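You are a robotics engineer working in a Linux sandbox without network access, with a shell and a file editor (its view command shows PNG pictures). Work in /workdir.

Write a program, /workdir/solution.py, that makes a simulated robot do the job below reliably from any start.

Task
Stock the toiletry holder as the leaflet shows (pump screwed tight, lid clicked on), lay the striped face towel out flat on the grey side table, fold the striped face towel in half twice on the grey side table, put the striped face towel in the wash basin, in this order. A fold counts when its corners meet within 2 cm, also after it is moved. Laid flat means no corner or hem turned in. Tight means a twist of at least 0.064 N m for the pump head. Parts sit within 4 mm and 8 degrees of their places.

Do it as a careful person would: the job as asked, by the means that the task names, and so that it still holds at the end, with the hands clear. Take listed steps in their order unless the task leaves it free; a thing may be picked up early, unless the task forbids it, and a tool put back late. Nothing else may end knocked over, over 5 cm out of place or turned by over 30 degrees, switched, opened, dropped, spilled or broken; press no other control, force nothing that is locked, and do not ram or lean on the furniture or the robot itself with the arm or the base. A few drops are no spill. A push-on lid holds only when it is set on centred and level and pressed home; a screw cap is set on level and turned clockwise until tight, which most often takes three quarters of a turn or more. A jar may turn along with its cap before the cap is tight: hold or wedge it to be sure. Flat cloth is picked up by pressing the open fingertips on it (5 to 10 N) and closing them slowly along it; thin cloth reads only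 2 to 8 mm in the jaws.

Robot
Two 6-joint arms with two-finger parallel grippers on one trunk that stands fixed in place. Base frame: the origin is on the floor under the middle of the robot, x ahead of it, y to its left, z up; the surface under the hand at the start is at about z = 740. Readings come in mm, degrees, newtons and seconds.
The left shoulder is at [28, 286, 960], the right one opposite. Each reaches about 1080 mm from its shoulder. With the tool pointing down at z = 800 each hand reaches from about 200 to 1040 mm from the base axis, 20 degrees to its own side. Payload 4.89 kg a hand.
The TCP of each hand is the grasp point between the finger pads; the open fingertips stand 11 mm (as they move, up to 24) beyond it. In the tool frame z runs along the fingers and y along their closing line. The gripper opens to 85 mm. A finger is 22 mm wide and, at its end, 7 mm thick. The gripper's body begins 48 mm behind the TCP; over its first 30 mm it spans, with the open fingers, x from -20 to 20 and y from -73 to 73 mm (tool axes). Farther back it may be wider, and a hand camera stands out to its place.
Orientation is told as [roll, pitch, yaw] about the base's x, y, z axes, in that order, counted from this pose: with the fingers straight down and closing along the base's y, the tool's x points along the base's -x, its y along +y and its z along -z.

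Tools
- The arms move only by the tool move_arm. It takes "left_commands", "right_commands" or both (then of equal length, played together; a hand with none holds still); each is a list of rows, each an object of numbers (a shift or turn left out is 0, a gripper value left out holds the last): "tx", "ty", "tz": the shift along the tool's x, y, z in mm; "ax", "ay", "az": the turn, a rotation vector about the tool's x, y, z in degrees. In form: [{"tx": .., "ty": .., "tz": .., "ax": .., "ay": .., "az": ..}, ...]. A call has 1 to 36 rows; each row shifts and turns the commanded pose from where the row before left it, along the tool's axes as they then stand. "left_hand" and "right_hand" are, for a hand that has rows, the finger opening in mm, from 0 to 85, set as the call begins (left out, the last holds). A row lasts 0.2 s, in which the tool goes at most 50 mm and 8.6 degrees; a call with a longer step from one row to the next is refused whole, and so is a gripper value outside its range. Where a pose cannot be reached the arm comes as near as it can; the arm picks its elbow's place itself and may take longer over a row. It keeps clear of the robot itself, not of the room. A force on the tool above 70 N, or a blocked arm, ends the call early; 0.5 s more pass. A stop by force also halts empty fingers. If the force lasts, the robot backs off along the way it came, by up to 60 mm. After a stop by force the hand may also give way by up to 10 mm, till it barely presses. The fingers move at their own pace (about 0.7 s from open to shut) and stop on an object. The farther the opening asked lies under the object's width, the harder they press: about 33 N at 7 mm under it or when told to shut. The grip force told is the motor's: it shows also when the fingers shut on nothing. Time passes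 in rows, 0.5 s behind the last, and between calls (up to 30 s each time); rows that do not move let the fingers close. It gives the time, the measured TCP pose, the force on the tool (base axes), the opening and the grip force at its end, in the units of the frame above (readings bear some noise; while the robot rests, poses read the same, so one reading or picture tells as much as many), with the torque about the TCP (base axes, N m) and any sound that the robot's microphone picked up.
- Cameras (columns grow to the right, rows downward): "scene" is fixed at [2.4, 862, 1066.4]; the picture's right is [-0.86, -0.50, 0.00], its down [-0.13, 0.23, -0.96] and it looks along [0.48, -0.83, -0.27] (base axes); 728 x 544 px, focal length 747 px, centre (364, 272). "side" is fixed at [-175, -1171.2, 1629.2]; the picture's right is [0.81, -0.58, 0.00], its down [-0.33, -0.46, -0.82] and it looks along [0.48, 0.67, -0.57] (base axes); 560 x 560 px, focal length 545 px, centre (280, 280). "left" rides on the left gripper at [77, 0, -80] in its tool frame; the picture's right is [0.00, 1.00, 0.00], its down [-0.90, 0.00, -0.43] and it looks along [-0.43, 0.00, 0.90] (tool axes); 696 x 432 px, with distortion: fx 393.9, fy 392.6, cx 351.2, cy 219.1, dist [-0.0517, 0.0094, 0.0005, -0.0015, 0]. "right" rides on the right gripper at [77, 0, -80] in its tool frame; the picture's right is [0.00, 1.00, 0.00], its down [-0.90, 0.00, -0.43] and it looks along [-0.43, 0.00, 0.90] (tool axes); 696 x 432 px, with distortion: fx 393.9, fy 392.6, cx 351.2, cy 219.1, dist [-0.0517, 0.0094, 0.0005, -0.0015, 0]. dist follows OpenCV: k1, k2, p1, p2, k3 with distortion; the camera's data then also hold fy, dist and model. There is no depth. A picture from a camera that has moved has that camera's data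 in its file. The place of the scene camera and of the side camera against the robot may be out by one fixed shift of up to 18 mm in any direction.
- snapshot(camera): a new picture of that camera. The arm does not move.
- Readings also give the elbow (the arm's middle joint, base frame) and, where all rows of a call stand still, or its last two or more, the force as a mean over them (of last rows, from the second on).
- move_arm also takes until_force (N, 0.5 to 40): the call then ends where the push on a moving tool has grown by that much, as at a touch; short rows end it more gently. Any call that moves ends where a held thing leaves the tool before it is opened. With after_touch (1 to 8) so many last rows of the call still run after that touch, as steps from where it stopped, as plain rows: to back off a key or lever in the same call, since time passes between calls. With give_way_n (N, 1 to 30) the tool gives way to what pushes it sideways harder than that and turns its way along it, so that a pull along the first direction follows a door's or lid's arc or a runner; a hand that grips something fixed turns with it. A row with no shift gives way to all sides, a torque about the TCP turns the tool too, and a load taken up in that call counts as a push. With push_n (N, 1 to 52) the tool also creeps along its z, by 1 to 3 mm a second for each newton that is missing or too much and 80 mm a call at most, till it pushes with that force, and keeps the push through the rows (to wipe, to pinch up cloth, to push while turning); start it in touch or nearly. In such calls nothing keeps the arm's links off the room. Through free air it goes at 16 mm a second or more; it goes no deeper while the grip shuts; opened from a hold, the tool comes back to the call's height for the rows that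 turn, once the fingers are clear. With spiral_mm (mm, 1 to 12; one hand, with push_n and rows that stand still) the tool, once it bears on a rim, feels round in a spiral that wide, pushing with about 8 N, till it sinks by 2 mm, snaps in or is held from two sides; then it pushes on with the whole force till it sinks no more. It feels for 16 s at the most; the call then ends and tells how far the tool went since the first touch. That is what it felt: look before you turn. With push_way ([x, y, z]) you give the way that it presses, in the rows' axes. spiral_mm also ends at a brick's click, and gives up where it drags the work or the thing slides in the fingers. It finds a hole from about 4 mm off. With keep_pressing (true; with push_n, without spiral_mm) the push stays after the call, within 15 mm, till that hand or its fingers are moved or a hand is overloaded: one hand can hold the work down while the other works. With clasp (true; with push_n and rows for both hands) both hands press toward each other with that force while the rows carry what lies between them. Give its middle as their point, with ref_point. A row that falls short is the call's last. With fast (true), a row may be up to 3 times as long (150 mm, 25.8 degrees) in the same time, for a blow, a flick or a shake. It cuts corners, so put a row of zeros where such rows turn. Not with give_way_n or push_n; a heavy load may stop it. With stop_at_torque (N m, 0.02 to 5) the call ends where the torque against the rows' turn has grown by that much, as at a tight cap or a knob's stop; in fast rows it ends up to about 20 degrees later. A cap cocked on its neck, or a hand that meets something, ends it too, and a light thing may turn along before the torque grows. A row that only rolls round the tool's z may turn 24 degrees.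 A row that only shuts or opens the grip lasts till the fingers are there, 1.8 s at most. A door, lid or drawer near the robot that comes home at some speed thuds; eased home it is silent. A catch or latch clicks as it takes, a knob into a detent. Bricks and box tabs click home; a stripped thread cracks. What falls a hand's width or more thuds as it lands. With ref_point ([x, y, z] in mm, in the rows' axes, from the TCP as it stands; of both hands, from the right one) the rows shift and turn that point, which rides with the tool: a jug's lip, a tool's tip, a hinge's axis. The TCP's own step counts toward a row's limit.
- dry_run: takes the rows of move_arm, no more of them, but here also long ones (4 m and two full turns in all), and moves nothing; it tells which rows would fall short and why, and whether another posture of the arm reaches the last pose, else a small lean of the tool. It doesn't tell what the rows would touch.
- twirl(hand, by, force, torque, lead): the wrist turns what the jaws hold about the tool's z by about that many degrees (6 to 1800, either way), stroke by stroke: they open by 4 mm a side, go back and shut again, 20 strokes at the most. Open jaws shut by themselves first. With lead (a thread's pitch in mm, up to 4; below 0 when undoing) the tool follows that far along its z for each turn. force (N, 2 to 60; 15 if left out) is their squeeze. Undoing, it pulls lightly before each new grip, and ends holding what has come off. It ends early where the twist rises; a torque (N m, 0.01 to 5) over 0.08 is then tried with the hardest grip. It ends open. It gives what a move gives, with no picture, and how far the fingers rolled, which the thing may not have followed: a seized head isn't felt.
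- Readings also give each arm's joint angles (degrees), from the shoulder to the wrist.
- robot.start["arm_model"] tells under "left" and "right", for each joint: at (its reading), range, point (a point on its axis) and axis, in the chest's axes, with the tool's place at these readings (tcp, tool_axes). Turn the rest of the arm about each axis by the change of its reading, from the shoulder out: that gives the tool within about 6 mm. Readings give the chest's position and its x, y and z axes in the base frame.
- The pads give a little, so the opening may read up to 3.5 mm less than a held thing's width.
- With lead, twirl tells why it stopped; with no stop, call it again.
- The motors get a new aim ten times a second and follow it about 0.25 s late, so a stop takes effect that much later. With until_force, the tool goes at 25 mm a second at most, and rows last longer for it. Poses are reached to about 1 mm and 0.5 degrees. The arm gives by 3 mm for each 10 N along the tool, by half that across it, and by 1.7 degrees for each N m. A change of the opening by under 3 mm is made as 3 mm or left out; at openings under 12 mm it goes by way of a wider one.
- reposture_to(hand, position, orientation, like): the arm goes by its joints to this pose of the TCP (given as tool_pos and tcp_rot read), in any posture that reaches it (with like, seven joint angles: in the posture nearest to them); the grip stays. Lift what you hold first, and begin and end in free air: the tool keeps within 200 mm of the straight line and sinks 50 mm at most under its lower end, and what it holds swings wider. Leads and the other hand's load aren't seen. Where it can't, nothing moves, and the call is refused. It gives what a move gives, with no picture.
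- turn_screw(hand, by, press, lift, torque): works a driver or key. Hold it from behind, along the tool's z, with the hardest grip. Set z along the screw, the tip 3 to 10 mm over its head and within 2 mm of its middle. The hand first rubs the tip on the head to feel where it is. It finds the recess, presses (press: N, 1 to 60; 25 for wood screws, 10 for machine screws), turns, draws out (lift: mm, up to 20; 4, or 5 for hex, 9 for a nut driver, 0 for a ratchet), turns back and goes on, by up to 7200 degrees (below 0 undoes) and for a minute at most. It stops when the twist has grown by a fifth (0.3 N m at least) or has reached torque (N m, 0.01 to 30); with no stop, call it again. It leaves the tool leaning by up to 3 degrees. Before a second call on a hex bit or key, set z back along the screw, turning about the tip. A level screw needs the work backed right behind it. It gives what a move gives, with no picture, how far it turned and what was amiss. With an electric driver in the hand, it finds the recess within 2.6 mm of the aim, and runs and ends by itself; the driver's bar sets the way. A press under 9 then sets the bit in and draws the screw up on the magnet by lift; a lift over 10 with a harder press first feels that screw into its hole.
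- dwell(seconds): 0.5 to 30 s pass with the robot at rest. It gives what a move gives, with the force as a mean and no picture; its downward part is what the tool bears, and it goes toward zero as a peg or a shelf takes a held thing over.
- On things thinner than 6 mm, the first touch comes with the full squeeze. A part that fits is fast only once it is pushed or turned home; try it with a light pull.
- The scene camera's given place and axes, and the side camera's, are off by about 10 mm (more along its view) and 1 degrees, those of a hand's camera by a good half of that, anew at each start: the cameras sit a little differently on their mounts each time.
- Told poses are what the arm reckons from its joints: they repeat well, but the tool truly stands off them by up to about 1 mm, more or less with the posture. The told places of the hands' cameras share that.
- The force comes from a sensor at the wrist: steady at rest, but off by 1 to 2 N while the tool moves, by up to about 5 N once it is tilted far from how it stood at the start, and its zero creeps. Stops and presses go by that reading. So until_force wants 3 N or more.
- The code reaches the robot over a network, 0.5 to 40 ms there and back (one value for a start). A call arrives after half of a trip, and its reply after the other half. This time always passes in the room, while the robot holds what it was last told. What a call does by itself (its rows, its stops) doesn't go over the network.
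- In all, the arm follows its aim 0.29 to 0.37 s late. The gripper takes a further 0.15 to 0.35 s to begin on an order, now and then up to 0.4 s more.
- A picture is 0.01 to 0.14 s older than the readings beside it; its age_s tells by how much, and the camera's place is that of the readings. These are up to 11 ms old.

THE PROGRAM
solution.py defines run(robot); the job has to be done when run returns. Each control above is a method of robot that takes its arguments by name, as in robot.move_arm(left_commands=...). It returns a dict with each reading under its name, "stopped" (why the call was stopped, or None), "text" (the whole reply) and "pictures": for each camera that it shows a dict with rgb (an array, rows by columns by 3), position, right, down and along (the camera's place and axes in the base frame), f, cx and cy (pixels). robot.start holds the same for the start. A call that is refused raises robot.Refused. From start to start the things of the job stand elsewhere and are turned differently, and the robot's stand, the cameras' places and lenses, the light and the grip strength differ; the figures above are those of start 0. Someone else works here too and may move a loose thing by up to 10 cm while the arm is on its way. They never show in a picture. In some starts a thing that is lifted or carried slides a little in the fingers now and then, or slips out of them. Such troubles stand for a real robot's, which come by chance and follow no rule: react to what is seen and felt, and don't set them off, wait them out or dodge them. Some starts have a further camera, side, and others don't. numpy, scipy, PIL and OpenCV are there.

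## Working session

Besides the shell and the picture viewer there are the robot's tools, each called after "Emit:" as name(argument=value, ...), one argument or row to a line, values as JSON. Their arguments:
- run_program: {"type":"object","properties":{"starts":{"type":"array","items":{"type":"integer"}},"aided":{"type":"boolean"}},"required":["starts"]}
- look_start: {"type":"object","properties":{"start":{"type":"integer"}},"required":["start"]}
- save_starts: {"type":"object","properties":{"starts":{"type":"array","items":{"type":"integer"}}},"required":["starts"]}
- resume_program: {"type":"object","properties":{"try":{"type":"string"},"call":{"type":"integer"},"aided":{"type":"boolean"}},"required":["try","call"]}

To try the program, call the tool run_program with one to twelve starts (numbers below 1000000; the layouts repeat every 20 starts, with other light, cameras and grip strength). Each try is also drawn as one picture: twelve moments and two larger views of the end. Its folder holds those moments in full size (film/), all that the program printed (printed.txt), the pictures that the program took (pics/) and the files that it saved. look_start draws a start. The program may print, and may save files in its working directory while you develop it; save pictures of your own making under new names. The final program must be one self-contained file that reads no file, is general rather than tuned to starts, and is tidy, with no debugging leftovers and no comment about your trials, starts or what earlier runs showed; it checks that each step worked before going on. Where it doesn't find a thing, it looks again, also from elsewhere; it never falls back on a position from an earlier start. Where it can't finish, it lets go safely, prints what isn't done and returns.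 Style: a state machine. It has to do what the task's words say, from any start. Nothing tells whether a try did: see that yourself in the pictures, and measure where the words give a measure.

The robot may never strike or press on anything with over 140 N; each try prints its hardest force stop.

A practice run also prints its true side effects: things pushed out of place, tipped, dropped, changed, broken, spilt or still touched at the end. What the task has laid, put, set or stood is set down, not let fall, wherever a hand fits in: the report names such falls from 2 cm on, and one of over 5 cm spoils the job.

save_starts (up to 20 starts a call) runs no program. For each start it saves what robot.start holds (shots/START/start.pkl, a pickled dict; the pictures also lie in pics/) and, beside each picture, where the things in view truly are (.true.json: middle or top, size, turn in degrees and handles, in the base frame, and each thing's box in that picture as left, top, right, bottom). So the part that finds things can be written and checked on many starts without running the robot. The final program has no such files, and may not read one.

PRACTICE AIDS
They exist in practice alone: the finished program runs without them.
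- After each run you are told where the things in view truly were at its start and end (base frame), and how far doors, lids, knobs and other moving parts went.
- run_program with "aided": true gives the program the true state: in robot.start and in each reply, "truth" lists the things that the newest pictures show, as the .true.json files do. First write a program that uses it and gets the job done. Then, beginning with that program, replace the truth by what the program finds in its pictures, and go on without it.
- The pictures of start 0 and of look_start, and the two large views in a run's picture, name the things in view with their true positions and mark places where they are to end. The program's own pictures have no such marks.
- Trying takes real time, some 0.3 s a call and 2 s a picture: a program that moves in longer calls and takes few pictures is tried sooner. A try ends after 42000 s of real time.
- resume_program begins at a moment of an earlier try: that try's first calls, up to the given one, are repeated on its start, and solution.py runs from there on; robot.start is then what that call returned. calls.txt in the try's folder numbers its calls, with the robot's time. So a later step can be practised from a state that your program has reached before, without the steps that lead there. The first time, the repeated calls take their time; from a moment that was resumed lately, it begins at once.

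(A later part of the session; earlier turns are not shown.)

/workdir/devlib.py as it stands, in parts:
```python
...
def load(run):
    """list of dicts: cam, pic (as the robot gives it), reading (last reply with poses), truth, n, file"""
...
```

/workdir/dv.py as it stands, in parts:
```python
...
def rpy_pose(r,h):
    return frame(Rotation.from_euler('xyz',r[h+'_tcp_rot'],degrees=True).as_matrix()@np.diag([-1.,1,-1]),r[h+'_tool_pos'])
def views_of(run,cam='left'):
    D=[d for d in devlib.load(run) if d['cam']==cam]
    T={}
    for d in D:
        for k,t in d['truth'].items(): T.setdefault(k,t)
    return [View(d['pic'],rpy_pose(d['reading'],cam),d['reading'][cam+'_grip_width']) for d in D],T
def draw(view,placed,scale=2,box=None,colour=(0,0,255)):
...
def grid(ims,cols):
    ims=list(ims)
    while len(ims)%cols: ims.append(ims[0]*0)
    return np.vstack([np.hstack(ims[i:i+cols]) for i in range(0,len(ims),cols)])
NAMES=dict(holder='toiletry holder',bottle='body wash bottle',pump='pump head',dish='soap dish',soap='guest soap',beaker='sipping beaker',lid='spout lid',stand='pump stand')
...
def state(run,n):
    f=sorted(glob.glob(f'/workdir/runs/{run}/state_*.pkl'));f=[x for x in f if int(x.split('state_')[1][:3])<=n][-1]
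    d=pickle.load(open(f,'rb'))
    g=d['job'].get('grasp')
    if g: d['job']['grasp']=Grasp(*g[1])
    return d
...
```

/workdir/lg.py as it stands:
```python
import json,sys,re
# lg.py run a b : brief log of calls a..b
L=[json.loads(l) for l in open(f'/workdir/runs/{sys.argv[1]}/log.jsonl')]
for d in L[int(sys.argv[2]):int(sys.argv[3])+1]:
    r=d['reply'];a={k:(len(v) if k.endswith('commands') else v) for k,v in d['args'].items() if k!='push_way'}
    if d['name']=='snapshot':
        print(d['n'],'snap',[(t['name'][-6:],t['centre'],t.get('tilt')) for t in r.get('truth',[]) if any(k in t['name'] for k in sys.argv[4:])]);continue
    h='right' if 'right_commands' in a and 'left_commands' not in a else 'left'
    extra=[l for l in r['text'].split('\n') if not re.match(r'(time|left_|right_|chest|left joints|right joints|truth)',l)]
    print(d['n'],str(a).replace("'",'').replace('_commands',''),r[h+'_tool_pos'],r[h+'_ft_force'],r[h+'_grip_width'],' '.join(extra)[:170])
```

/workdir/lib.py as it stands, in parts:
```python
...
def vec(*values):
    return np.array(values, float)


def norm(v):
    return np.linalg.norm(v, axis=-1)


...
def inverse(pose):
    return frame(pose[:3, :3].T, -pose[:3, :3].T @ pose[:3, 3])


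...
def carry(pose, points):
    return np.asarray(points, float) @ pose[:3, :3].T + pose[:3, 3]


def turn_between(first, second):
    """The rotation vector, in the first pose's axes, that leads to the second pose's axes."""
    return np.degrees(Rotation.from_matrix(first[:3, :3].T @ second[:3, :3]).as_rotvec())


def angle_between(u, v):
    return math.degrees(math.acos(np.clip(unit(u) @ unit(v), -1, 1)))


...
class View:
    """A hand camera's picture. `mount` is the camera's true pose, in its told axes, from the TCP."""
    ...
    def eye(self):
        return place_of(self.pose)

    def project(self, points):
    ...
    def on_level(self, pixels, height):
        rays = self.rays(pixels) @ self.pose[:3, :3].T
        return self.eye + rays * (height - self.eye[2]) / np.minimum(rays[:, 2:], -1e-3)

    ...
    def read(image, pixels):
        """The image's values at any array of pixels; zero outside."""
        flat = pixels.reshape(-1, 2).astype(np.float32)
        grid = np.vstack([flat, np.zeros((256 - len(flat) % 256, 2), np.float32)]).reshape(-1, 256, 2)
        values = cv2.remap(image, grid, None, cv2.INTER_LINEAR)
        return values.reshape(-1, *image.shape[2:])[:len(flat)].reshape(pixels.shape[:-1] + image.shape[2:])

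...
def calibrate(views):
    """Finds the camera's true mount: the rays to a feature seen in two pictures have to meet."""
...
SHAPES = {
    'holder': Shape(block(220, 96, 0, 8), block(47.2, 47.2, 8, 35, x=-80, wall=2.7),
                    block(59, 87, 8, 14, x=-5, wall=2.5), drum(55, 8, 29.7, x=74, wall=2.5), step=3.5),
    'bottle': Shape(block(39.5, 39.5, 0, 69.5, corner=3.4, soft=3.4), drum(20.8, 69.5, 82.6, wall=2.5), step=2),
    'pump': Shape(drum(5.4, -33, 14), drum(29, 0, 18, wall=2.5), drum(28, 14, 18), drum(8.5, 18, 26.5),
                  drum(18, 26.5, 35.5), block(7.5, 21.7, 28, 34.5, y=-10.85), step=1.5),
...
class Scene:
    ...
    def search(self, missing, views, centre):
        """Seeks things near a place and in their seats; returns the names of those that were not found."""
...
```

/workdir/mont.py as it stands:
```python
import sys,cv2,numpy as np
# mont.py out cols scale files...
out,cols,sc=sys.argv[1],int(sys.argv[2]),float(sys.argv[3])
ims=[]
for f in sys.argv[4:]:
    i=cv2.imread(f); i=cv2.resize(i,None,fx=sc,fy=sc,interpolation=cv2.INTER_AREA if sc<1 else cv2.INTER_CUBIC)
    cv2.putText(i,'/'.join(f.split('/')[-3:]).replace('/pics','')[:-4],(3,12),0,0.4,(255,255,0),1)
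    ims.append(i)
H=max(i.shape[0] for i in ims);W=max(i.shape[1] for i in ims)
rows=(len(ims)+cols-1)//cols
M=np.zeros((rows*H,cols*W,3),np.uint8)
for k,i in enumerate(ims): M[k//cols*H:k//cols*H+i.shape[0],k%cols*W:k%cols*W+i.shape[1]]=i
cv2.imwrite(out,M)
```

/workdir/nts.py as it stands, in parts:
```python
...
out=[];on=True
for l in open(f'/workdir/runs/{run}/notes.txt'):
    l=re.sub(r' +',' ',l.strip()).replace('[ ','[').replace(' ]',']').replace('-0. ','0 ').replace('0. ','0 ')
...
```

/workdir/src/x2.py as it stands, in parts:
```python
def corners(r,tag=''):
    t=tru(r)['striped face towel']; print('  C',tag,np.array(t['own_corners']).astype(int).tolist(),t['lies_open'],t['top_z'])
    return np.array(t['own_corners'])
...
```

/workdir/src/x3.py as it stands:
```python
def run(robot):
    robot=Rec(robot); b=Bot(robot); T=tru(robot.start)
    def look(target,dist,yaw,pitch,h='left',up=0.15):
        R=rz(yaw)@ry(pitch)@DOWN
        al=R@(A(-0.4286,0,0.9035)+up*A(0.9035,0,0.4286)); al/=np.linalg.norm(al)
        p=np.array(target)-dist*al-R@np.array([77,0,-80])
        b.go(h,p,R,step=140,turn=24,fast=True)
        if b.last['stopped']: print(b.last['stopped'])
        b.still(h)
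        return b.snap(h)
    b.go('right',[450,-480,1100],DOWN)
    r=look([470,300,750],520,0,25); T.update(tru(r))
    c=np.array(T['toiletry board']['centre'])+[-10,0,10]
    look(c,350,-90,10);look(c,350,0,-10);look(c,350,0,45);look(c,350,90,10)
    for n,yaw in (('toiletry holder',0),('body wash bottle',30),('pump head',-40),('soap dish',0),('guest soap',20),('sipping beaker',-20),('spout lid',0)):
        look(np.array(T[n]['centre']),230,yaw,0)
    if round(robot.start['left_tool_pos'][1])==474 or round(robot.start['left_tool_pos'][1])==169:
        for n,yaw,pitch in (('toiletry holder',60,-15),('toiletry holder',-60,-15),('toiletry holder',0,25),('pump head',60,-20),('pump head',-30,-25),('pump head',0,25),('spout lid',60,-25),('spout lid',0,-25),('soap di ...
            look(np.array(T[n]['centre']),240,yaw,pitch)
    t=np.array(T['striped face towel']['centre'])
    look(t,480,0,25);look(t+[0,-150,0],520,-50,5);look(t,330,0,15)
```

```bash
cd /workdir && export OMP_NUM_THREADS=1 OPENBLAS_NUM_THREADS=1; python lg.py 015_start36 165 220 dish soap holder | cut -c1-260; cat t3.py
```

```text
165 snap [('holder', [592.0, 377.0, 764.0], 5), ('p dish', [440.0, 295.0, 755.0], 0), ('t soap', [308.0, 462.0, 757.0], 0)]
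166 {left: 8, fast: True, left_hand: 85.0} [443.5, 294.9, 826.3] [-0.3, 0.9, 0.2] 85.2 
167 snap [('holder', [592.0, 377.0, 764.0], 5), ('p dish', [440.0, 295.0, 755.0], 0), ('t soap', [308.0, 462.0, 757.0], 0)]
168 {left: 1} [441.8, 294.2, 800.8] [-0.3, 0.6, 0.3] 85.2 
169 {left: 6, until_force: 6} [440.9, 294.9, 771.7] [-0.9, 0.5, 0.7] 85.2 
170 {left: 1, left_hand: 72.0} [440.7, 294.9, 771.9] [-0.8, 0.4, 0.9] 80.1 
171 {left: 4} [440.6, 295.2, 826.4] [0.0, 0.2, -0.3] 80.1 
172 {left: 8} [598.4, 380.9, 802.2] [-0.5, 0.5, 0.8] 80.1 
173 snap [('holder', [592.0, 377.0, 764.0], 5), ('p dish', [597.0, 380.0, 785.0], 3), ('t soap', [308.0, 462.0, 757.0], 0)]
174 {left: 5, until_force: 5} [597.8, 380.7, 797.5] [0.2, -0.3, 0.1] 80.1 
175 {left: 10, until_force: 4} [596.3, 381.3, 787.8] [-1.1, 0.1, 0.2] 80.1 stopped in row 7 (left hand): the force on the tool changed by as much as was asked; the commanded pose now lies on the row's line, as far along as the tool got
176 {left: 1, left_hand: 85.0} [596.3, 381.4, 787.8] [-0.8, -0.1, 0.2] 85.2 
177 {left: 3} [603.9, 388.4, 841.8] [-0.3, 0.1, -0.3] 85.2 
178 {left: 3} [604.0, 389.4, 960.9] [-0.4, -0.1, -0.3] 85.2 
179 {left: 6, fast: True, left_hand: 85.0} [456.1, 387.8, 1040.9] [0.1, -0.4, 0.3] 85.2 
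180 snap [('holder', [592.0, 377.0, 764.0], 5), ('p dish', [594.0, 379.0, 767.0], 10), ('t soap', [308.0, 462.0, 757.0], 0)]
181 {left: 8, fast: True, left_hand: 85.0} [629.1, 368.7, 981.1] [-2.0, -0.3, -1.0] 85.2 
182 snap [('holder', [592.0, 377.0, 764.0], 5), ('p dish', [594.0, 379.0, 767.0], 10), ('t soap', [308.0, 462.0, 757.0], 0)]
183 {left: 6, fast: True, left_hand: 85.0} [378.2, 369.6, 1031.2] [0.0, 0.1, 0.8] 85.2 
184 snap [('holder', [592.0, 377.0, 764.0], 5), ('p dish', [594.0, 379.0, 767.0], 10), ('t soap', [308.0, 462.0, 757.0], 0)]
185 {left: 6, fast: True, left_hand: 85.0} [457.1, 351.4, 1041.0] [-0.8, 1.3, 0.0] 85.2 
186 snap [('holder', [592.0, 377.0, 764.0], 5), ('p dish', [594.0, 379.0, 767.0], 10), ('t soap', [308.0, 462.0, 757.0], 0)]
187 {left: 8, fast: True, left_hand: 62.0} [319.6, 453.3, 834.6] [-1.0, 0.5, 0.3] 62.4 
188 snap [('holder', [592.0, 377.0, 764.0], 5), ('p dish', [594.0, 379.0, 767.0], 10), ('t soap', [308.0, 462.0, 757.0], 0)]
189 {left: 1} [315.9, 455.3, 809.5] [-0.6, 0.1, 0.6] 62.4 
190 {left: 7, until_force: 6} [311.3, 459.6, 780.3] [0.0, 0.5, 0.8] 62.4 
191 {left: 1, left_hand: 34.0} [311.4, 459.7, 780.5] [-0.2, 0.7, 1.0] 42.3 
192 {left: 4} [310.8, 459.4, 835.7] [-0.6, 0.6, -0.3] 42.3 
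193 {left: 16} [479.2, 458.2, 817.9] [-0.5, -0.1, -0.7] 42.3 
194 snap [('holder', [592.0, 377.0, 764.0], 5), ('p dish', [594.0, 379.0, 767.0], 10), ('t soap', [478.0, 455.0, 794.0], 2)]
195 {left: 2} [477.6, 458.1, 797.3] [-0.3, 0.1, -0.2] 42.3 
196 {left: 12, until_force: 3.5} [477.5, 458.8, 781.8] [0.0, -0.4, 1.3] 42.3 stopped in row 9 (left hand): the force on the tool changed by as much as was asked; the commanded pose now lies on the row's line, as far along as the tool got
197 {left: 1, left_hand: 52.0} [477.5, 458.8, 781.8] [0.0, -0.1, 0.8] 52.0 
198 {left: 3} [481.0, 465.6, 836.0] [-0.8, -0.5, 0.2] 52.0 
199 {left: 3} [481.5, 465.8, 960.2] [0.0, 0.1, 0.0] 52.0 
200 {left: 6, fast: True, left_hand: 85.0} [484.5, 384.9, 1041.0] [-0.4, 0.1, 0.0] 85.2 
201 snap [('holder', [592.0, 377.0, 764.0], 5), ('p dish', [594.0, 379.0, 767.0], 10), ('t soap', [476.0, 456.0, 757.0], 0)]
202 {left: 9, fast: True, left_hand: 85.0} [657.2, 367.8, 981.3] [-2.9, -0.8, -0.1] 85.2 
203 snap [('holder', [592.0, 377.0, 764.0], 5), ('p dish', [594.0, 379.0, 767.0], 10), ('t soap', [476.0, 456.0, 757.0], 0)]
204 {left: 6, fast: True, left_hand: 85.0} [406.4, 369.5, 1031.4] [0.6, 0.6, 0.8] 85.2 
205 snap [('holder', [592.0, 377.0, 764.0], 5), ('p dish', [594.0, 379.0, 767.0], 10), ('t soap', [476.0, 456.0, 757.0], 0)]
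206 {left: 6, fast: True, left_hand: 85.0} [485.7, 350.2, 1040.7] [-1.1, 0.1, 0.1] 85.2 
207 snap [('holder', [592.0, 377.0, 764.0], 5), ('p dish', [594.0, 379.0, 767.0], 10), ('t soap', [476.0, 456.0, 757.0], 0)]
208 {left: 19, fast: True, left_hand: 85.0} [473.1, 455.4, 828.3] [0.4, -0.1, 0.0] 85.2 
209 snap [('holder', [592.0, 377.0, 764.0], 5), ('p dish', [594.0, 379.0, 767.0], 10), ('t soap', [476.0, 456.0, 757.0], 0)]
210 {left: 1} [473.7, 456.6, 802.8] [0.2, 1.1, 1.0] 85.2 
211 {left: 6, until_force: 6} [475.2, 456.6, 772.9] [-0.8, -0.1, 0.7] 85.2 
212 {left: 1, left_hand: 60.0} [475.1, 456.6, 773.1] [-0.4, 0.2, 0.8] 68.0 
213 {left: 4} [474.5, 456.3, 828.1] [-0.1, 0.6, -0.6] 68.0 
214 {left: 16} [600.3, 378.8, 817.1] [-0.8, 1.1, -1.0] 68.0 
215 snap [('holder', [592.0, 377.0, 764.0], 5), ('p dish', [594.0, 379.0, 767.0], 10), ('t soap', [599.0, 379.0, 801.0], 5)]
216 {left: 4, until_force: 5} [600.0, 379.3, 804.2] [-0.7, 0.5, 0.4] 68.0 
217 {left: 10, until_force: 4} [599.7, 379.3, 800.6] [-0.1, 1.0, 1.4] 68.0 stopped in row 5 (left hand): the force on the tool changed by as much as was asked; the commanded pose now lies on the row's line, as far along as the tool got
218 {left: 1, left_hand: 78.0} [599.7, 379.3, 800.6] [-0.7, 0.7, 0.4] 78.0 
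219 {left: 3} [604.1, 379.5, 854.7] [-0.4, 0.7, 0.2] 78.0 
220 {left: 3} [604.0, 379.5, 960.7] [-0.5, 0.4, 0.7] 78.0 
from dv import *
import sys
for st in (0,1,2,4,5,10,11,12,15,16,17,18):
    run=f'014_start{st}'
    L=[json.loads(l) for l in open(f'runs/{run}/log.jsonl')]
    out=[]
    for f in sorted(glob.glob(f'runs/{run}/state_*_bring.pkl')+glob.glob(f'runs/{run}/state_*_put_aside.pkl')):
        n=int(f.split('state_')[1][:3]);s=state(run,n);name=s['job']['part']
        d=L[n+2] if n+2<len(L) else None
        if not d or d['name']!='snapshot': continue
        T={t['name']:t for t in d['reply']['truth']}
        tool=rpy_pose(L[n+1]['reply'],'left')
        if NAMES[name] not in T: continue
        p=tool@inverse(s['job']['grasp'].tool)
        mid=SHAPES[name].middle.copy()
        e=np.array(T[NAMES[name]]['centre'])-carry(p,mid)
        if name=='pump': mid=vec(0,-3.6,1.25);e=np.array(T[NAMES[name]]['centre'])-carry(p,mid)
        tl=T[NAMES[name]].get('tilt',0)-angle_between(p[:3,2],Z)
        h=''
        if NAMES['holder'] in T and 'bring' in f:
            hp=s['scene']['poses']['holder'];eh=np.array(T[NAMES['holder']]['centre'])-carry(hp,SHAPES['holder'].middle)
            h=' H'+','.join(f'{x:.0f}' for x in eh)
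        out.append(f"{name}{'*' if 'aside' in f else ''} "+','.join(f'{x:.0f}' for x in e)+f' t{tl:.0f}'+h)
    print(st,' | '.join(out[:11]).replace('-0','0'))
```

```bash
cd /workdir && export OMP_NUM_THREADS=1 OPENBLAS_NUM_THREADS=1; cat > t6.py <<'E'
from dv import *
import sys,re
for st in (21,22,23,25,27,28,29,31,32,35,36,37):
    run=f'015_start{st}'
    L=[json.loads(l) for l in open(f'runs/{run}/log.jsonl')]
    N=open(f'runs/{run}/notes.txt').read()
    out=[]
    for f in sorted(glob.glob(f'runs/{run}/state_*_bring.pkl')):
        n=int(f.split('state_')[1][:3]);s=state(run,n);name=s['job']['part']
        d=L[n+2] if n+2<len(L) else None
        if not d or d['name']!='snapshot': continue
        T={t['name']:t for t in d['reply']['truth']}
        tool=rpy_pose(L[n+1]['reply'],'left')
        if NAMES[name] not in T: continue
        p=tool@inverse(s['job']['grasp'].tool)
        mid=SHAPES[name].middle.copy()
        if name=='pump': mid=vec(0,-3.6,1.25)
        e=np.array(T[NAMES[name]]['centre'])-carry(p,mid)
        tl=T[NAMES[name]].get('tilt',0)-angle_between(p[:3,2],Z)
        blk=N[N.index(f'== bring {name} {n} '):]; blk=blk[:blk.index('== survey') if '== survey' in blk else None]
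        h=re.search(r'hold (\S+)',blk);m=re.search(r'moved\? (\S+) (.*)',blk);se=re.search(r'seat True (\S+)',blk)
        up=m and float(m[1])>float(h[1])+.2
        if up or norm(e)>2.5 or abs(tl)>3.5: out.append(f"{name} "+','.join(f'{x:.0f}' for x in e)+f' t{tl:.0f}'+(f' UP {h[1]}>{m[1]} {m[2]}' if up else '')+f' seat {se and se[1]}'+(' !!' if '!!' in blk else ''))
    print(st,re.sub(' +',' ',' | '.join(out).replace('-0,','0,')))
E
python t6.py
```

```text
21 dish 0,0,0 t4 seat 2.4
22 soap 0,0,-3 t1 UP 0.37>0.82 [-0. 3.8 0. ] [ 0.7 -0. 3.1] seat 1.6
23 
25 bottle -1,0,-5 t-0 UP 0.35>0.71 [-0. 0.3 -0. ] [ 0.2 -0.2 4.1] seat 1.3 | soap -1,-1,-4 t1 UP 0.23>0.8 [-0. 2.3 0. ] [ 0.5 -0.1 3.7] seat 1.3
27 
28 pump 1,1,-1 t6 UP 0.27>0.5 [-0. 4. -0.] [-3.1 0.2 1.5] seat 7.2 | dish 0,0,-5 t1 UP 0.23>0.68 [-0. 2. 0.1] [ 0.3 -0. 7. ] seat -0.7 | soap 1,-1,1 t1 UP 0.33>0.58 [-0. 3.2 0.1] [0.6 0.1 0.8] seat 1.2 | lid -2,1,-1 t2 UP 0.21>0.67 [-0. -3.1 0. ] [ 1.2 -0.1 4. ] seat -1.6
29 
31 
32 dish -1,0,-0 t1 UP 0.45>0.66 [-0. 0.5 0.1] [0. 0.3 1.1] seat 0.2
35 pump -1,0,0 t1 UP 0.47>0.67 [-0. 0.4 -0. ] [ 0. -0.1 -1.1] seat 19.8 !! | pump 0,0,-0 t5 seat 1.1 | dish -1,0,0 t1 UP 0.42>0.69 [ 0. -1.8 -0.2] [-0.3 0.2 -1.5] seat 6.4
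36 dish 0,-1,-3 t-2 seat 0.7
37 beaker 1,1,0 t0 UP 0.44>0.69 [-0. -0.9 -0. ] [-0.5 0.1 1.4] seat -0.3
```

```bash
cd /workdir && ls runs/015_start36/pics | head -12; python mont.py v/a.png 2 1 $(ls runs/015_start36/pics/*left.png | sed -n '2,5p')
```

```text
000_left.json
000_left.png
000_right.json
000_right.png
000_scene.json
000_scene.png
000_side.json
000_side.png
005_left.json
005_left.png
007_left.json
007_left.png
```

View /workdir/v/a.png

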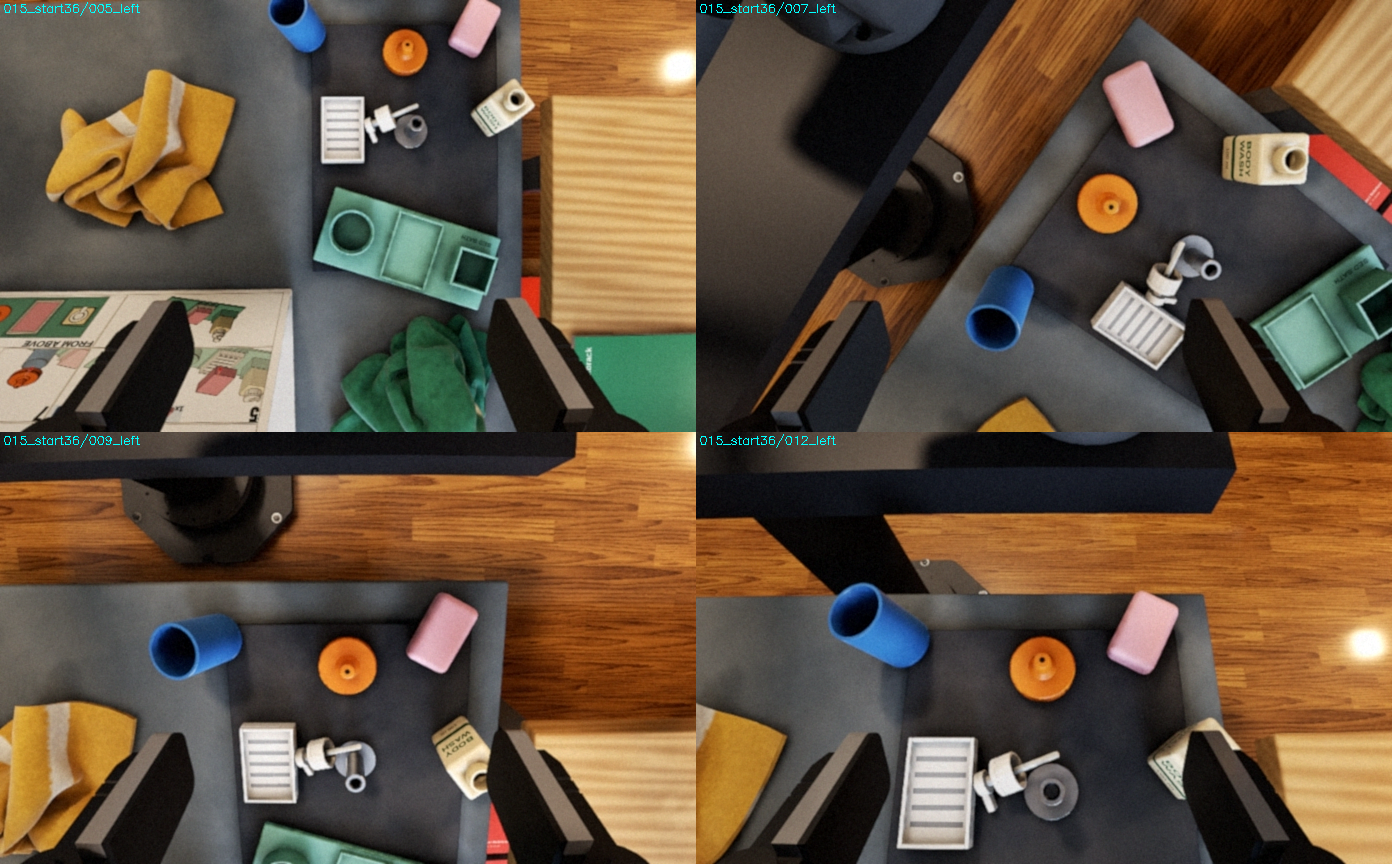

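```bash
cd /workdir && export OMP_NUM_THREADS=1 OPENBLAS_NUM_THREADS=1; cat > t7.py <<'E'
from dv import *
import sys
def par(m): return np.r_[turn_between(np.eye(4),m),m[:3,3]]
for st in map(int,sys.argv[1:]):
    run=f'015_start{st}'
    V,T=views_of(run)
    m0=state(run,20)['mounts']['left']
    hi=[v for v in V if v.tool[2,3]>950]
    t=time.time();m1,c=calibrate(hi[:10]);t1=time.time()-t
    m2,c2=calibrate(hi[:6]+hi[10:18])
    print(st,par(m0),par(m1)-par(m0),c,par(m2)-par(m0),c2,round(t1,1),len([v for v in V[:7] if v.tool[2,3]>950]))
E
python t7.py 36 21 22 23 25 27 & python t7.py 28 29 31 32 35 37; wait
```

```text
28 [  -0.28    0.24    0.55   -1.39  -40.61 -104.24] [ 0.12  0.03 -0.11  0.03  1.08 -1.67] 2562 [ 0.11  0.03 -0.1  -0.07  0.88 -0.45] 5496 1.8 5
29 [  0.33   0.42  -0.17  -0.61 -38.13 -99.99] [-0.   -0.01  0.01  0.01 -0.02 -0.41] 3139 [-0.01  0.01 -0.05 -0.05 -0.14 -0.07] 6496 1.2 5
31 [  -0.65   -0.19    0.98   -2.6   -34.09 -103.85] [ 0.01 -0.01 -0.02  0.1  -0.12  0.22] 1564 [ 0.03 -0.02 -0.07  0.31 -0.01 -0.  ] 3283 1.7 7
32 [ -0.42   0.37  -0.05  -2.29 -36.59 -93.3 ] [-0.   -0.01  0.02  0.13  0.08 -0.59] 1773 [-0.   -0.01  0.02  0.    0.12 -1.32] 4006 1.2 7
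35 [ -0.09  -0.14   0.14   0.96 -36.38 -89.71] [-0.01 -0.03  0.07  0.02 -0.26  1.71] 2666 [ 0.01 -0.01  0.08 -0.01 -0.    0.92] 5587 1.4 6
37 [ -0.49   0.14  -0.39  -0.81 -35.21 -98.58] [ 0.09  0.    0.01 -0.07  0.8  -1.16] 2737 [ 0.09  0.    0.03 -0.08  0.85 -1.95] 6423 1.3 5
36 [ -0.53   0.31   0.26   1.18 -35.25 -99.92] [ 0.04 -0.18  0.04  2.06 -0.24 -0.56] 1563 [ 0.04 -0.18  0.07  1.96 -0.36 -0.44] 3686 1.9 7
21 [  0.31  -0.08   0.01   2.02 -38.76 -96.23] [-0.03 -0.01 -0.   -0.01 -0.14 -0.07] 2036 [-0.06 -0.02  0.03  0.04 -0.39  0.28] 4409 1.1 5
22 [  -0.08    0.01    0.58   -3.1   -32.6  -103.81] [ 0.04 -0.03  0.11 -0.04  0.3  -0.48] 2258 [ 0.06 -0.03  0.12 -0.07  0.61 -1.41] 4653 1.4 5
23 [  -0.94    0.53   -0.51    0.35  -33.   -102.21] [-0.02  0.   -0.04  0.03 -0.15 -0.72] 2150 [-0.02  0.01 -0.05  0.   -0.06 -0.7 ] 4352 1.4 5
25 [  -0.18    0.35   -0.26   -1.91  -31.25 -110.37] [ 0.05  0.01 -0.01  0.06  0.34 -0.23] 2846 [ 0.03  0.04 -0.07 -0.1   0.06 -0.02] 7293 1.4 5
27 [ -0.86  -0.27  -0.56  -1.49 -35.53 -95.21] [ 0.02 -0.09  0.35  0.26  0.09  1.27] 2057 [ 0.02 -0.1   0.41  0.2  -0.05  1.33] 2826 1.6 5
```

```bash
cd /workdir && export OMP_NUM_THREADS=1 OPENBLAS_NUM_THREADS=1; cat > t8.py <<'E'
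from dv import *
ims=[]
for st in (21,22,23,25,27,28,29,31,32,35,36,37):
    run=f'015_start{st}'
    V,T=views_of(run);m=state(run,20)['mounts']['left']
    t=T['striped face towel'];c=np.array(t['own_corners']);mid=c.mean(0)
    if st==21: print(t)
    v=V[0];v.mount=m
    g=np.stack(np.meshgrid(-np.arange(-170,170,1.),-np.arange(-190,190,1.),[0.],indexing='ij'),-1)[:,:,0]+[mid[0],mid[1],745]
    im=cv2.remap(v.rgb[:,:,::-1],v.project(g).astype(np.float32),None,cv2.INTER_CUBIC)
    for k,p in enumerate(c):
        q=v.on_level(v.project(p[None]),745)[0]
        u=(int(190-(q[1]-mid[1])),int(170-(q[0]-mid[0])));cv2.circle(im,u,3,(255,0,0),-1);cv2.putText(im,f'{k}:{p[2]-740:.0f}',u,0,.45,(255,255,0))
    cv2.putText(im,str(st),(3,15),0,.5,(255,255,255));ims.append(im)
cv2.imwrite('v/a.png',grid(ims,4))
E
python t8.py
```

```text
{'name': 'striped face towel', 'centre': [466.0, -134.0, 765.0], 'corners': [[396.0, -212.0, 765.0], [507.0, -246.0, 743.0], [530.0, -21.0, 743.0], [373.0, -8.0, 746.0]], 'top_z': 809.0, 'own_corners': [[530.0, -21.0, 743.0], [462.0, -179.0, 742.0], [507.0, -246.0, 743.0], [373.0, -8.0, 746.0]], 'lies_open': 0.28}
```

View /workdir/v/a.png

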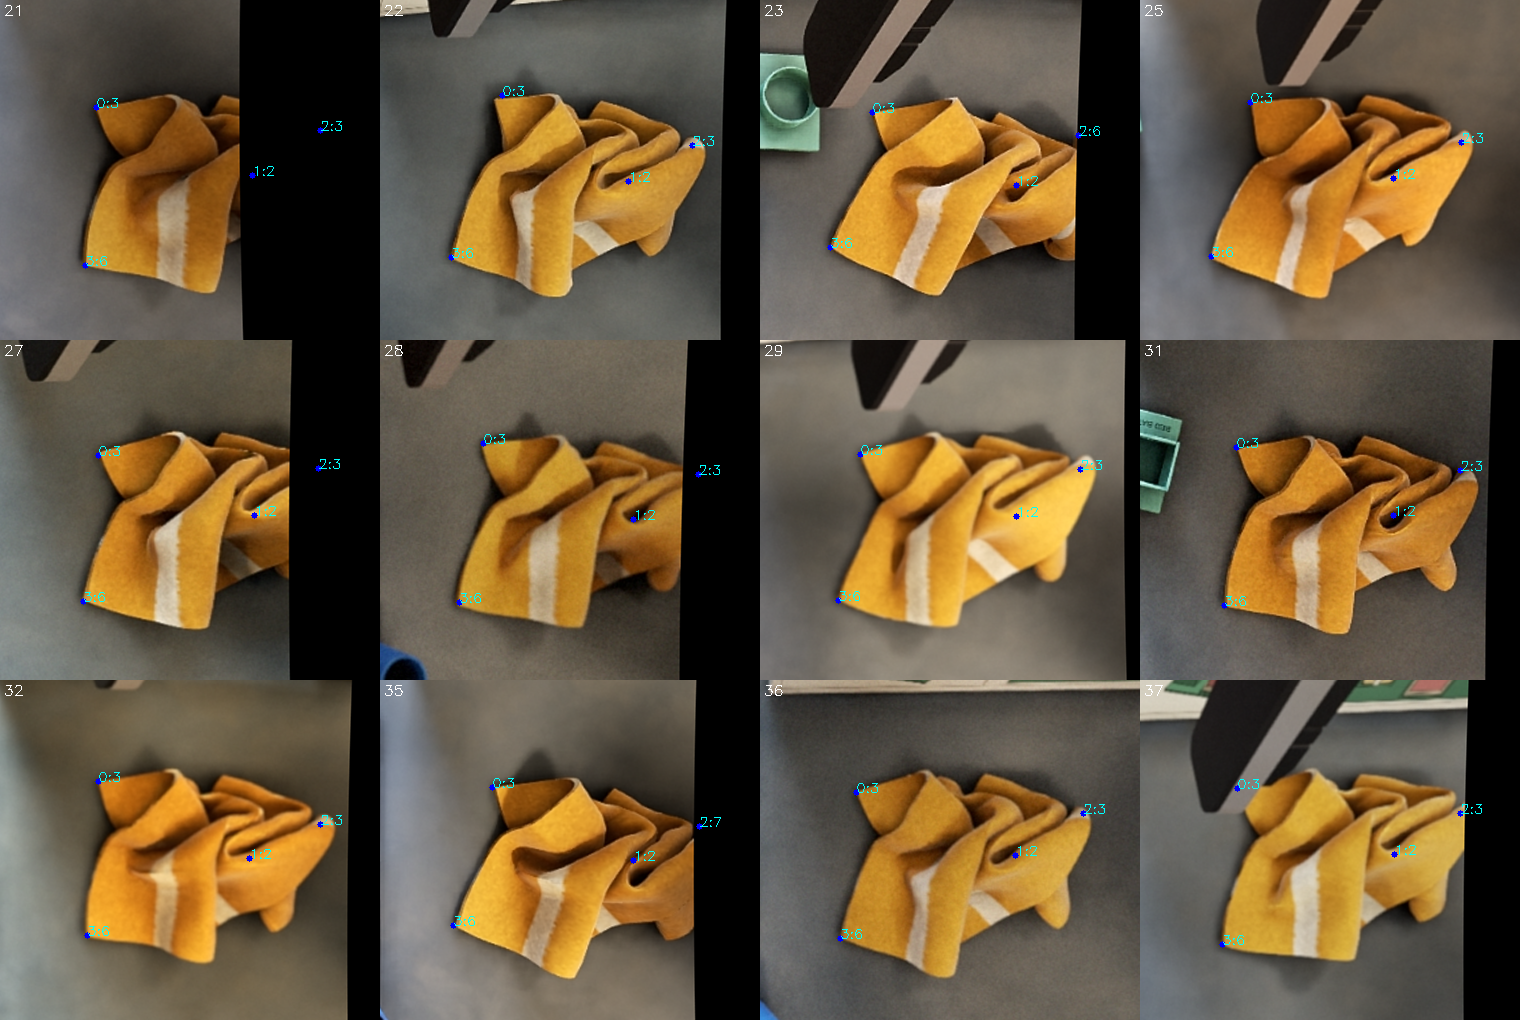

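```bash
cd /workdir && export OMP_NUM_THREADS=1 OPENBLAS_NUM_THREADS=1; cat > t8.py <<'E'
from dv import *
ims=[]
for st in (0,3,7,13):
    run=f'007_start{st}'
    V,T=views_of(run);m,_=calibrate(V[:5])
    t=T['striped face towel'];c=np.array(t['own_corners']);mid=c.mean(0)
    for v in V[-3:]:
      v.mount=m
      g=np.stack(np.meshgrid(-np.arange(-150,150,.8),-np.arange(-190,190,.8),[0.],indexing='ij'),-1)[:,:,0]+[mid[0],mid[1],745]
      im=cv2.remap(v.rgb[:,:,::-1],v.project(g).astype(np.float32),None,cv2.INTER_CUBIC)
      for k,p in enumerate(c):
        q=v.on_level(v.project(p[None]),745)[0]
        u=(int((190-(q[1]-mid[1]))/.8),int((150-(q[0]-mid[0]))/.8));cv2.circle(im,u,2,(255,0,0),-1);cv2.putText(im,f' {k}:{p[2]-740:.0f}',u,0,.45,(255,255,0))
      cv2.putText(im,f'{st} eye {(v.eye-mid).round()}',(3,15),0,.5,(255,255,255));ims.append(im)
cv2.imwrite('v/a.png',grid(ims,3))
E
python t8.py
```

```text
(no output)
```

View /workdir/v/a.png

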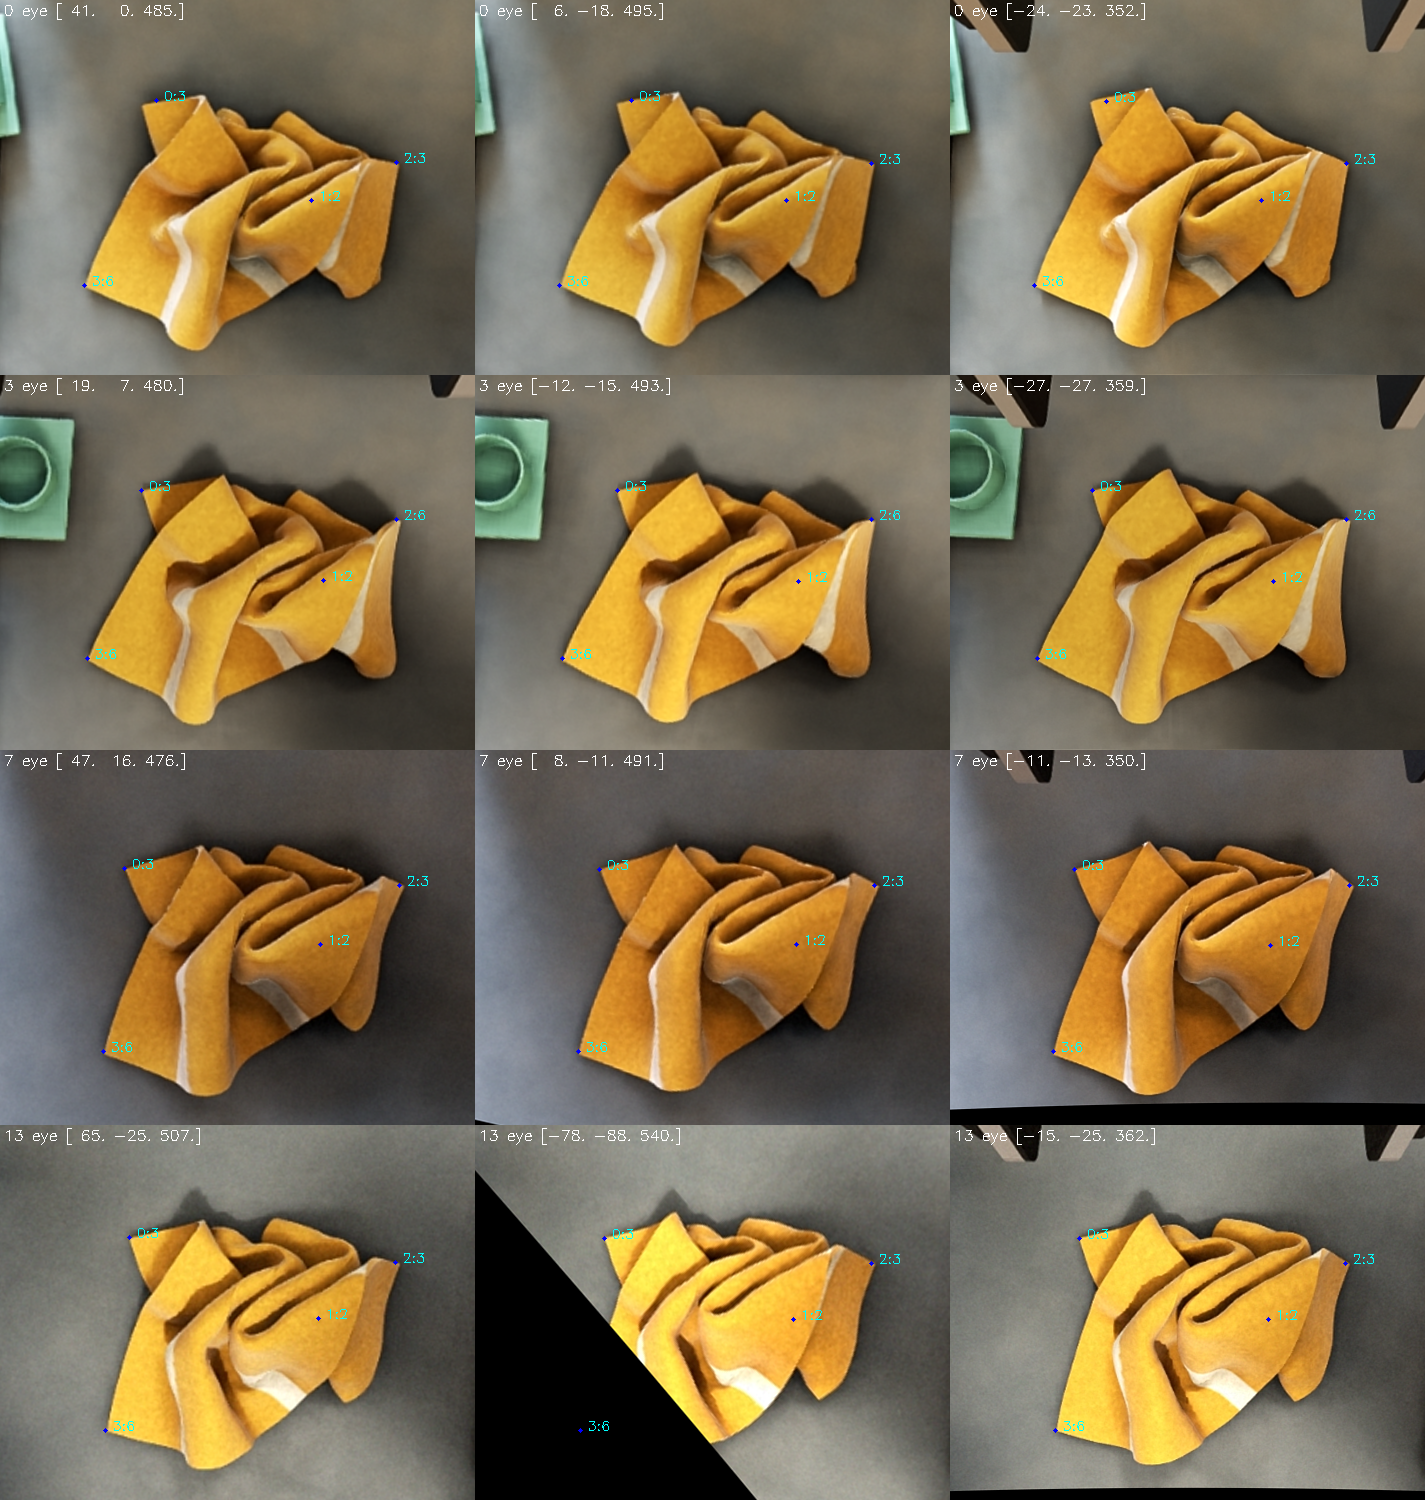

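```bash
cd /workdir && export OMP_NUM_THREADS=1 OPENBLAS_NUM_THREADS=1; cat > t8.py <<'E'
from dv import *
ims=[]
for st in (2,4,6,9,12,15,16,17):
    run=f'006_start{st}'
    D=devlib.load(run)
    if len(D)<4: print(st,'short');continue
    for d in (D[2],D[7] if len(D)>7 else D[2],D[-2]):
      if 'fy' not in d['pic']: d=D[2]
      v=View(d['pic'],rpy_pose(d['reading'],d['cam']),d['reading'][d['cam']+'_grip_width'])
      t=d['truth']['striped face towel'];c=np.array(t['own_corners']);mid=np.array(D[2]['truth']['striped face towel']['own_corners']).mean(0)
      g=np.stack(np.meshgrid(-np.arange(-180,180,2.),-np.arange(-260,260,1.),[0.],indexing='ij'),-1)[:,:,0]
      g=np.stack(np.meshgrid(-np.arange(-170,170,1.6),-np.arange(-260,260,1.6),[0.],indexing='ij'),-1)[:,:,0]+[mid[0],mid[1],745]
      im=cv2.remap(v.rgb[:,:,::-1],v.project(g).astype(np.float32),None,cv2.INTER_CUBIC)
      cv2.putText(im,f"{st} {t['lies_open']}",(3,15),0,.5,(255,255,255));ims.append(im)
    print(st,{k:v for k,v in t.items() if k not in('name',)})
cv2.imwrite('v/a.png',grid(ims,6))
E
python t8.py
```

```text
2 {'centre': [359.0, -150.0, 752.0], 'corners': [[292.0, -255.0, 755.0], [422.0, -243.0, 782.0], [433.0, -53.0, 746.0], [294.0, -45.0, 755.0]], 'top_z': 789.0, 'own_corners': [[292.0, -255.0, 755.0], [280.0, -239.0, 754.0], [293.0, -246.0, 743.0], [307.0, -244.0, 766.0]], 'lies_open': 0.27}
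4 {'centre': [425.0, -218.0, 753.0], 'corners': [[335.0, -315.0, 736.0], [476.0, -327.0, 780.0], [510.0, -130.0, 745.0], [376.0, -112.0, 752.0]], 'top_z': 780.0, 'own_corners': [[335.0, -315.0, 736.0], [337.0, -290.0, 739.0], [363.0, -301.0, 743.0], [368.0, -319.0, 756.0]], 'lies_open': 0.27}
6 {'centre': [387.0, -106.0, 754.0], 'corners': [[298.0, -206.0, 751.0], [444.0, -198.0, 795.0], [470.0, -20.0, 743.0], [338.0, -1.0, 753.0]], 'top_z': 795.0, 'own_corners': [[298.0, -206.0, 751.0], [295.0, -179.0, 745.0], [324.0, -188.0, 743.0], [333.0, -206.0, 770.0]], 'lies_open': 0.26}
9 {'centre': [405.0, -152.0, 758.0], 'corners': [[367.0, -62.0, 762.0], [332.0, -260.0, 766.0], [484.0, -231.0, 757.0], [477.0, -69.0, 750.0]], 'top_z': 799.0, 'own_corners': [[332.0, -260.0, 766.0], [421.0, -218.0, 744.0], [316.0, -211.0, 747.0], [400.0, -244.0, 797.0]], 'lies_open': 0.25}
12 {'centre': [356.0, -146.0, 754.0], 'corners': [[275.0, -242.0, 746.0], [403.0, -252.0, 781.0], [436.0, -66.0, 746.0], [293.0, -43.0, 748.0]], 'top_z': 792.0, 'own_corners': [[275.0, -242.0, 746.0], [279.0, -218.0, 749.0], [284.0, -232.0, 743.0], [300.0, -251.0, 751.0]], 'lies_open': 0.26}
15 {'centre': [365.0, -222.0, 754.0], 'corners': [[299.0, -328.0, 755.0], [421.0, -311.0, 743.0], [448.0, -132.0, 748.0], [292.0, -118.0, 756.0]], 'top_z': 806.0, 'own_corners': [[299.0, -328.0, 755.0], [299.0, -302.0, 750.0], [287.0, -309.0, 748.0], [291.0, -316.0, 756.0]], 'lies_open': 0.26}
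16 {'centre': [362.0, -129.0, 752.0], 'corners': [[260.0, -220.0, 743.0], [413.0, -253.0, 762.0], [442.0, -48.0, 749.0], [320.0, -20.0, 768.0]], 'top_z': 777.0, 'own_corners': [[260.0, -220.0, 743.0], [258.0, -180.0, 743.0], [290.0, -194.0, 743.0], [313.0, -233.0, 749.0]], 'lies_open': 0.29}
17 {'centre': [507.0, -32.0, 757.0], 'corners': [[395.0, 18.0, 747.0], [501.0, -179.0, 758.0], [608.0, -5.0, 751.0], [550.0, 57.0, 757.0]], 'top_z': 793.0, 'own_corners': [[512.0, -94.0, 762.0], [504.0, -50.0, 762.0], [499.0, -83.0, 754.0], [528.0, -87.0, 783.0]], 'lies_open': 0.33}
```

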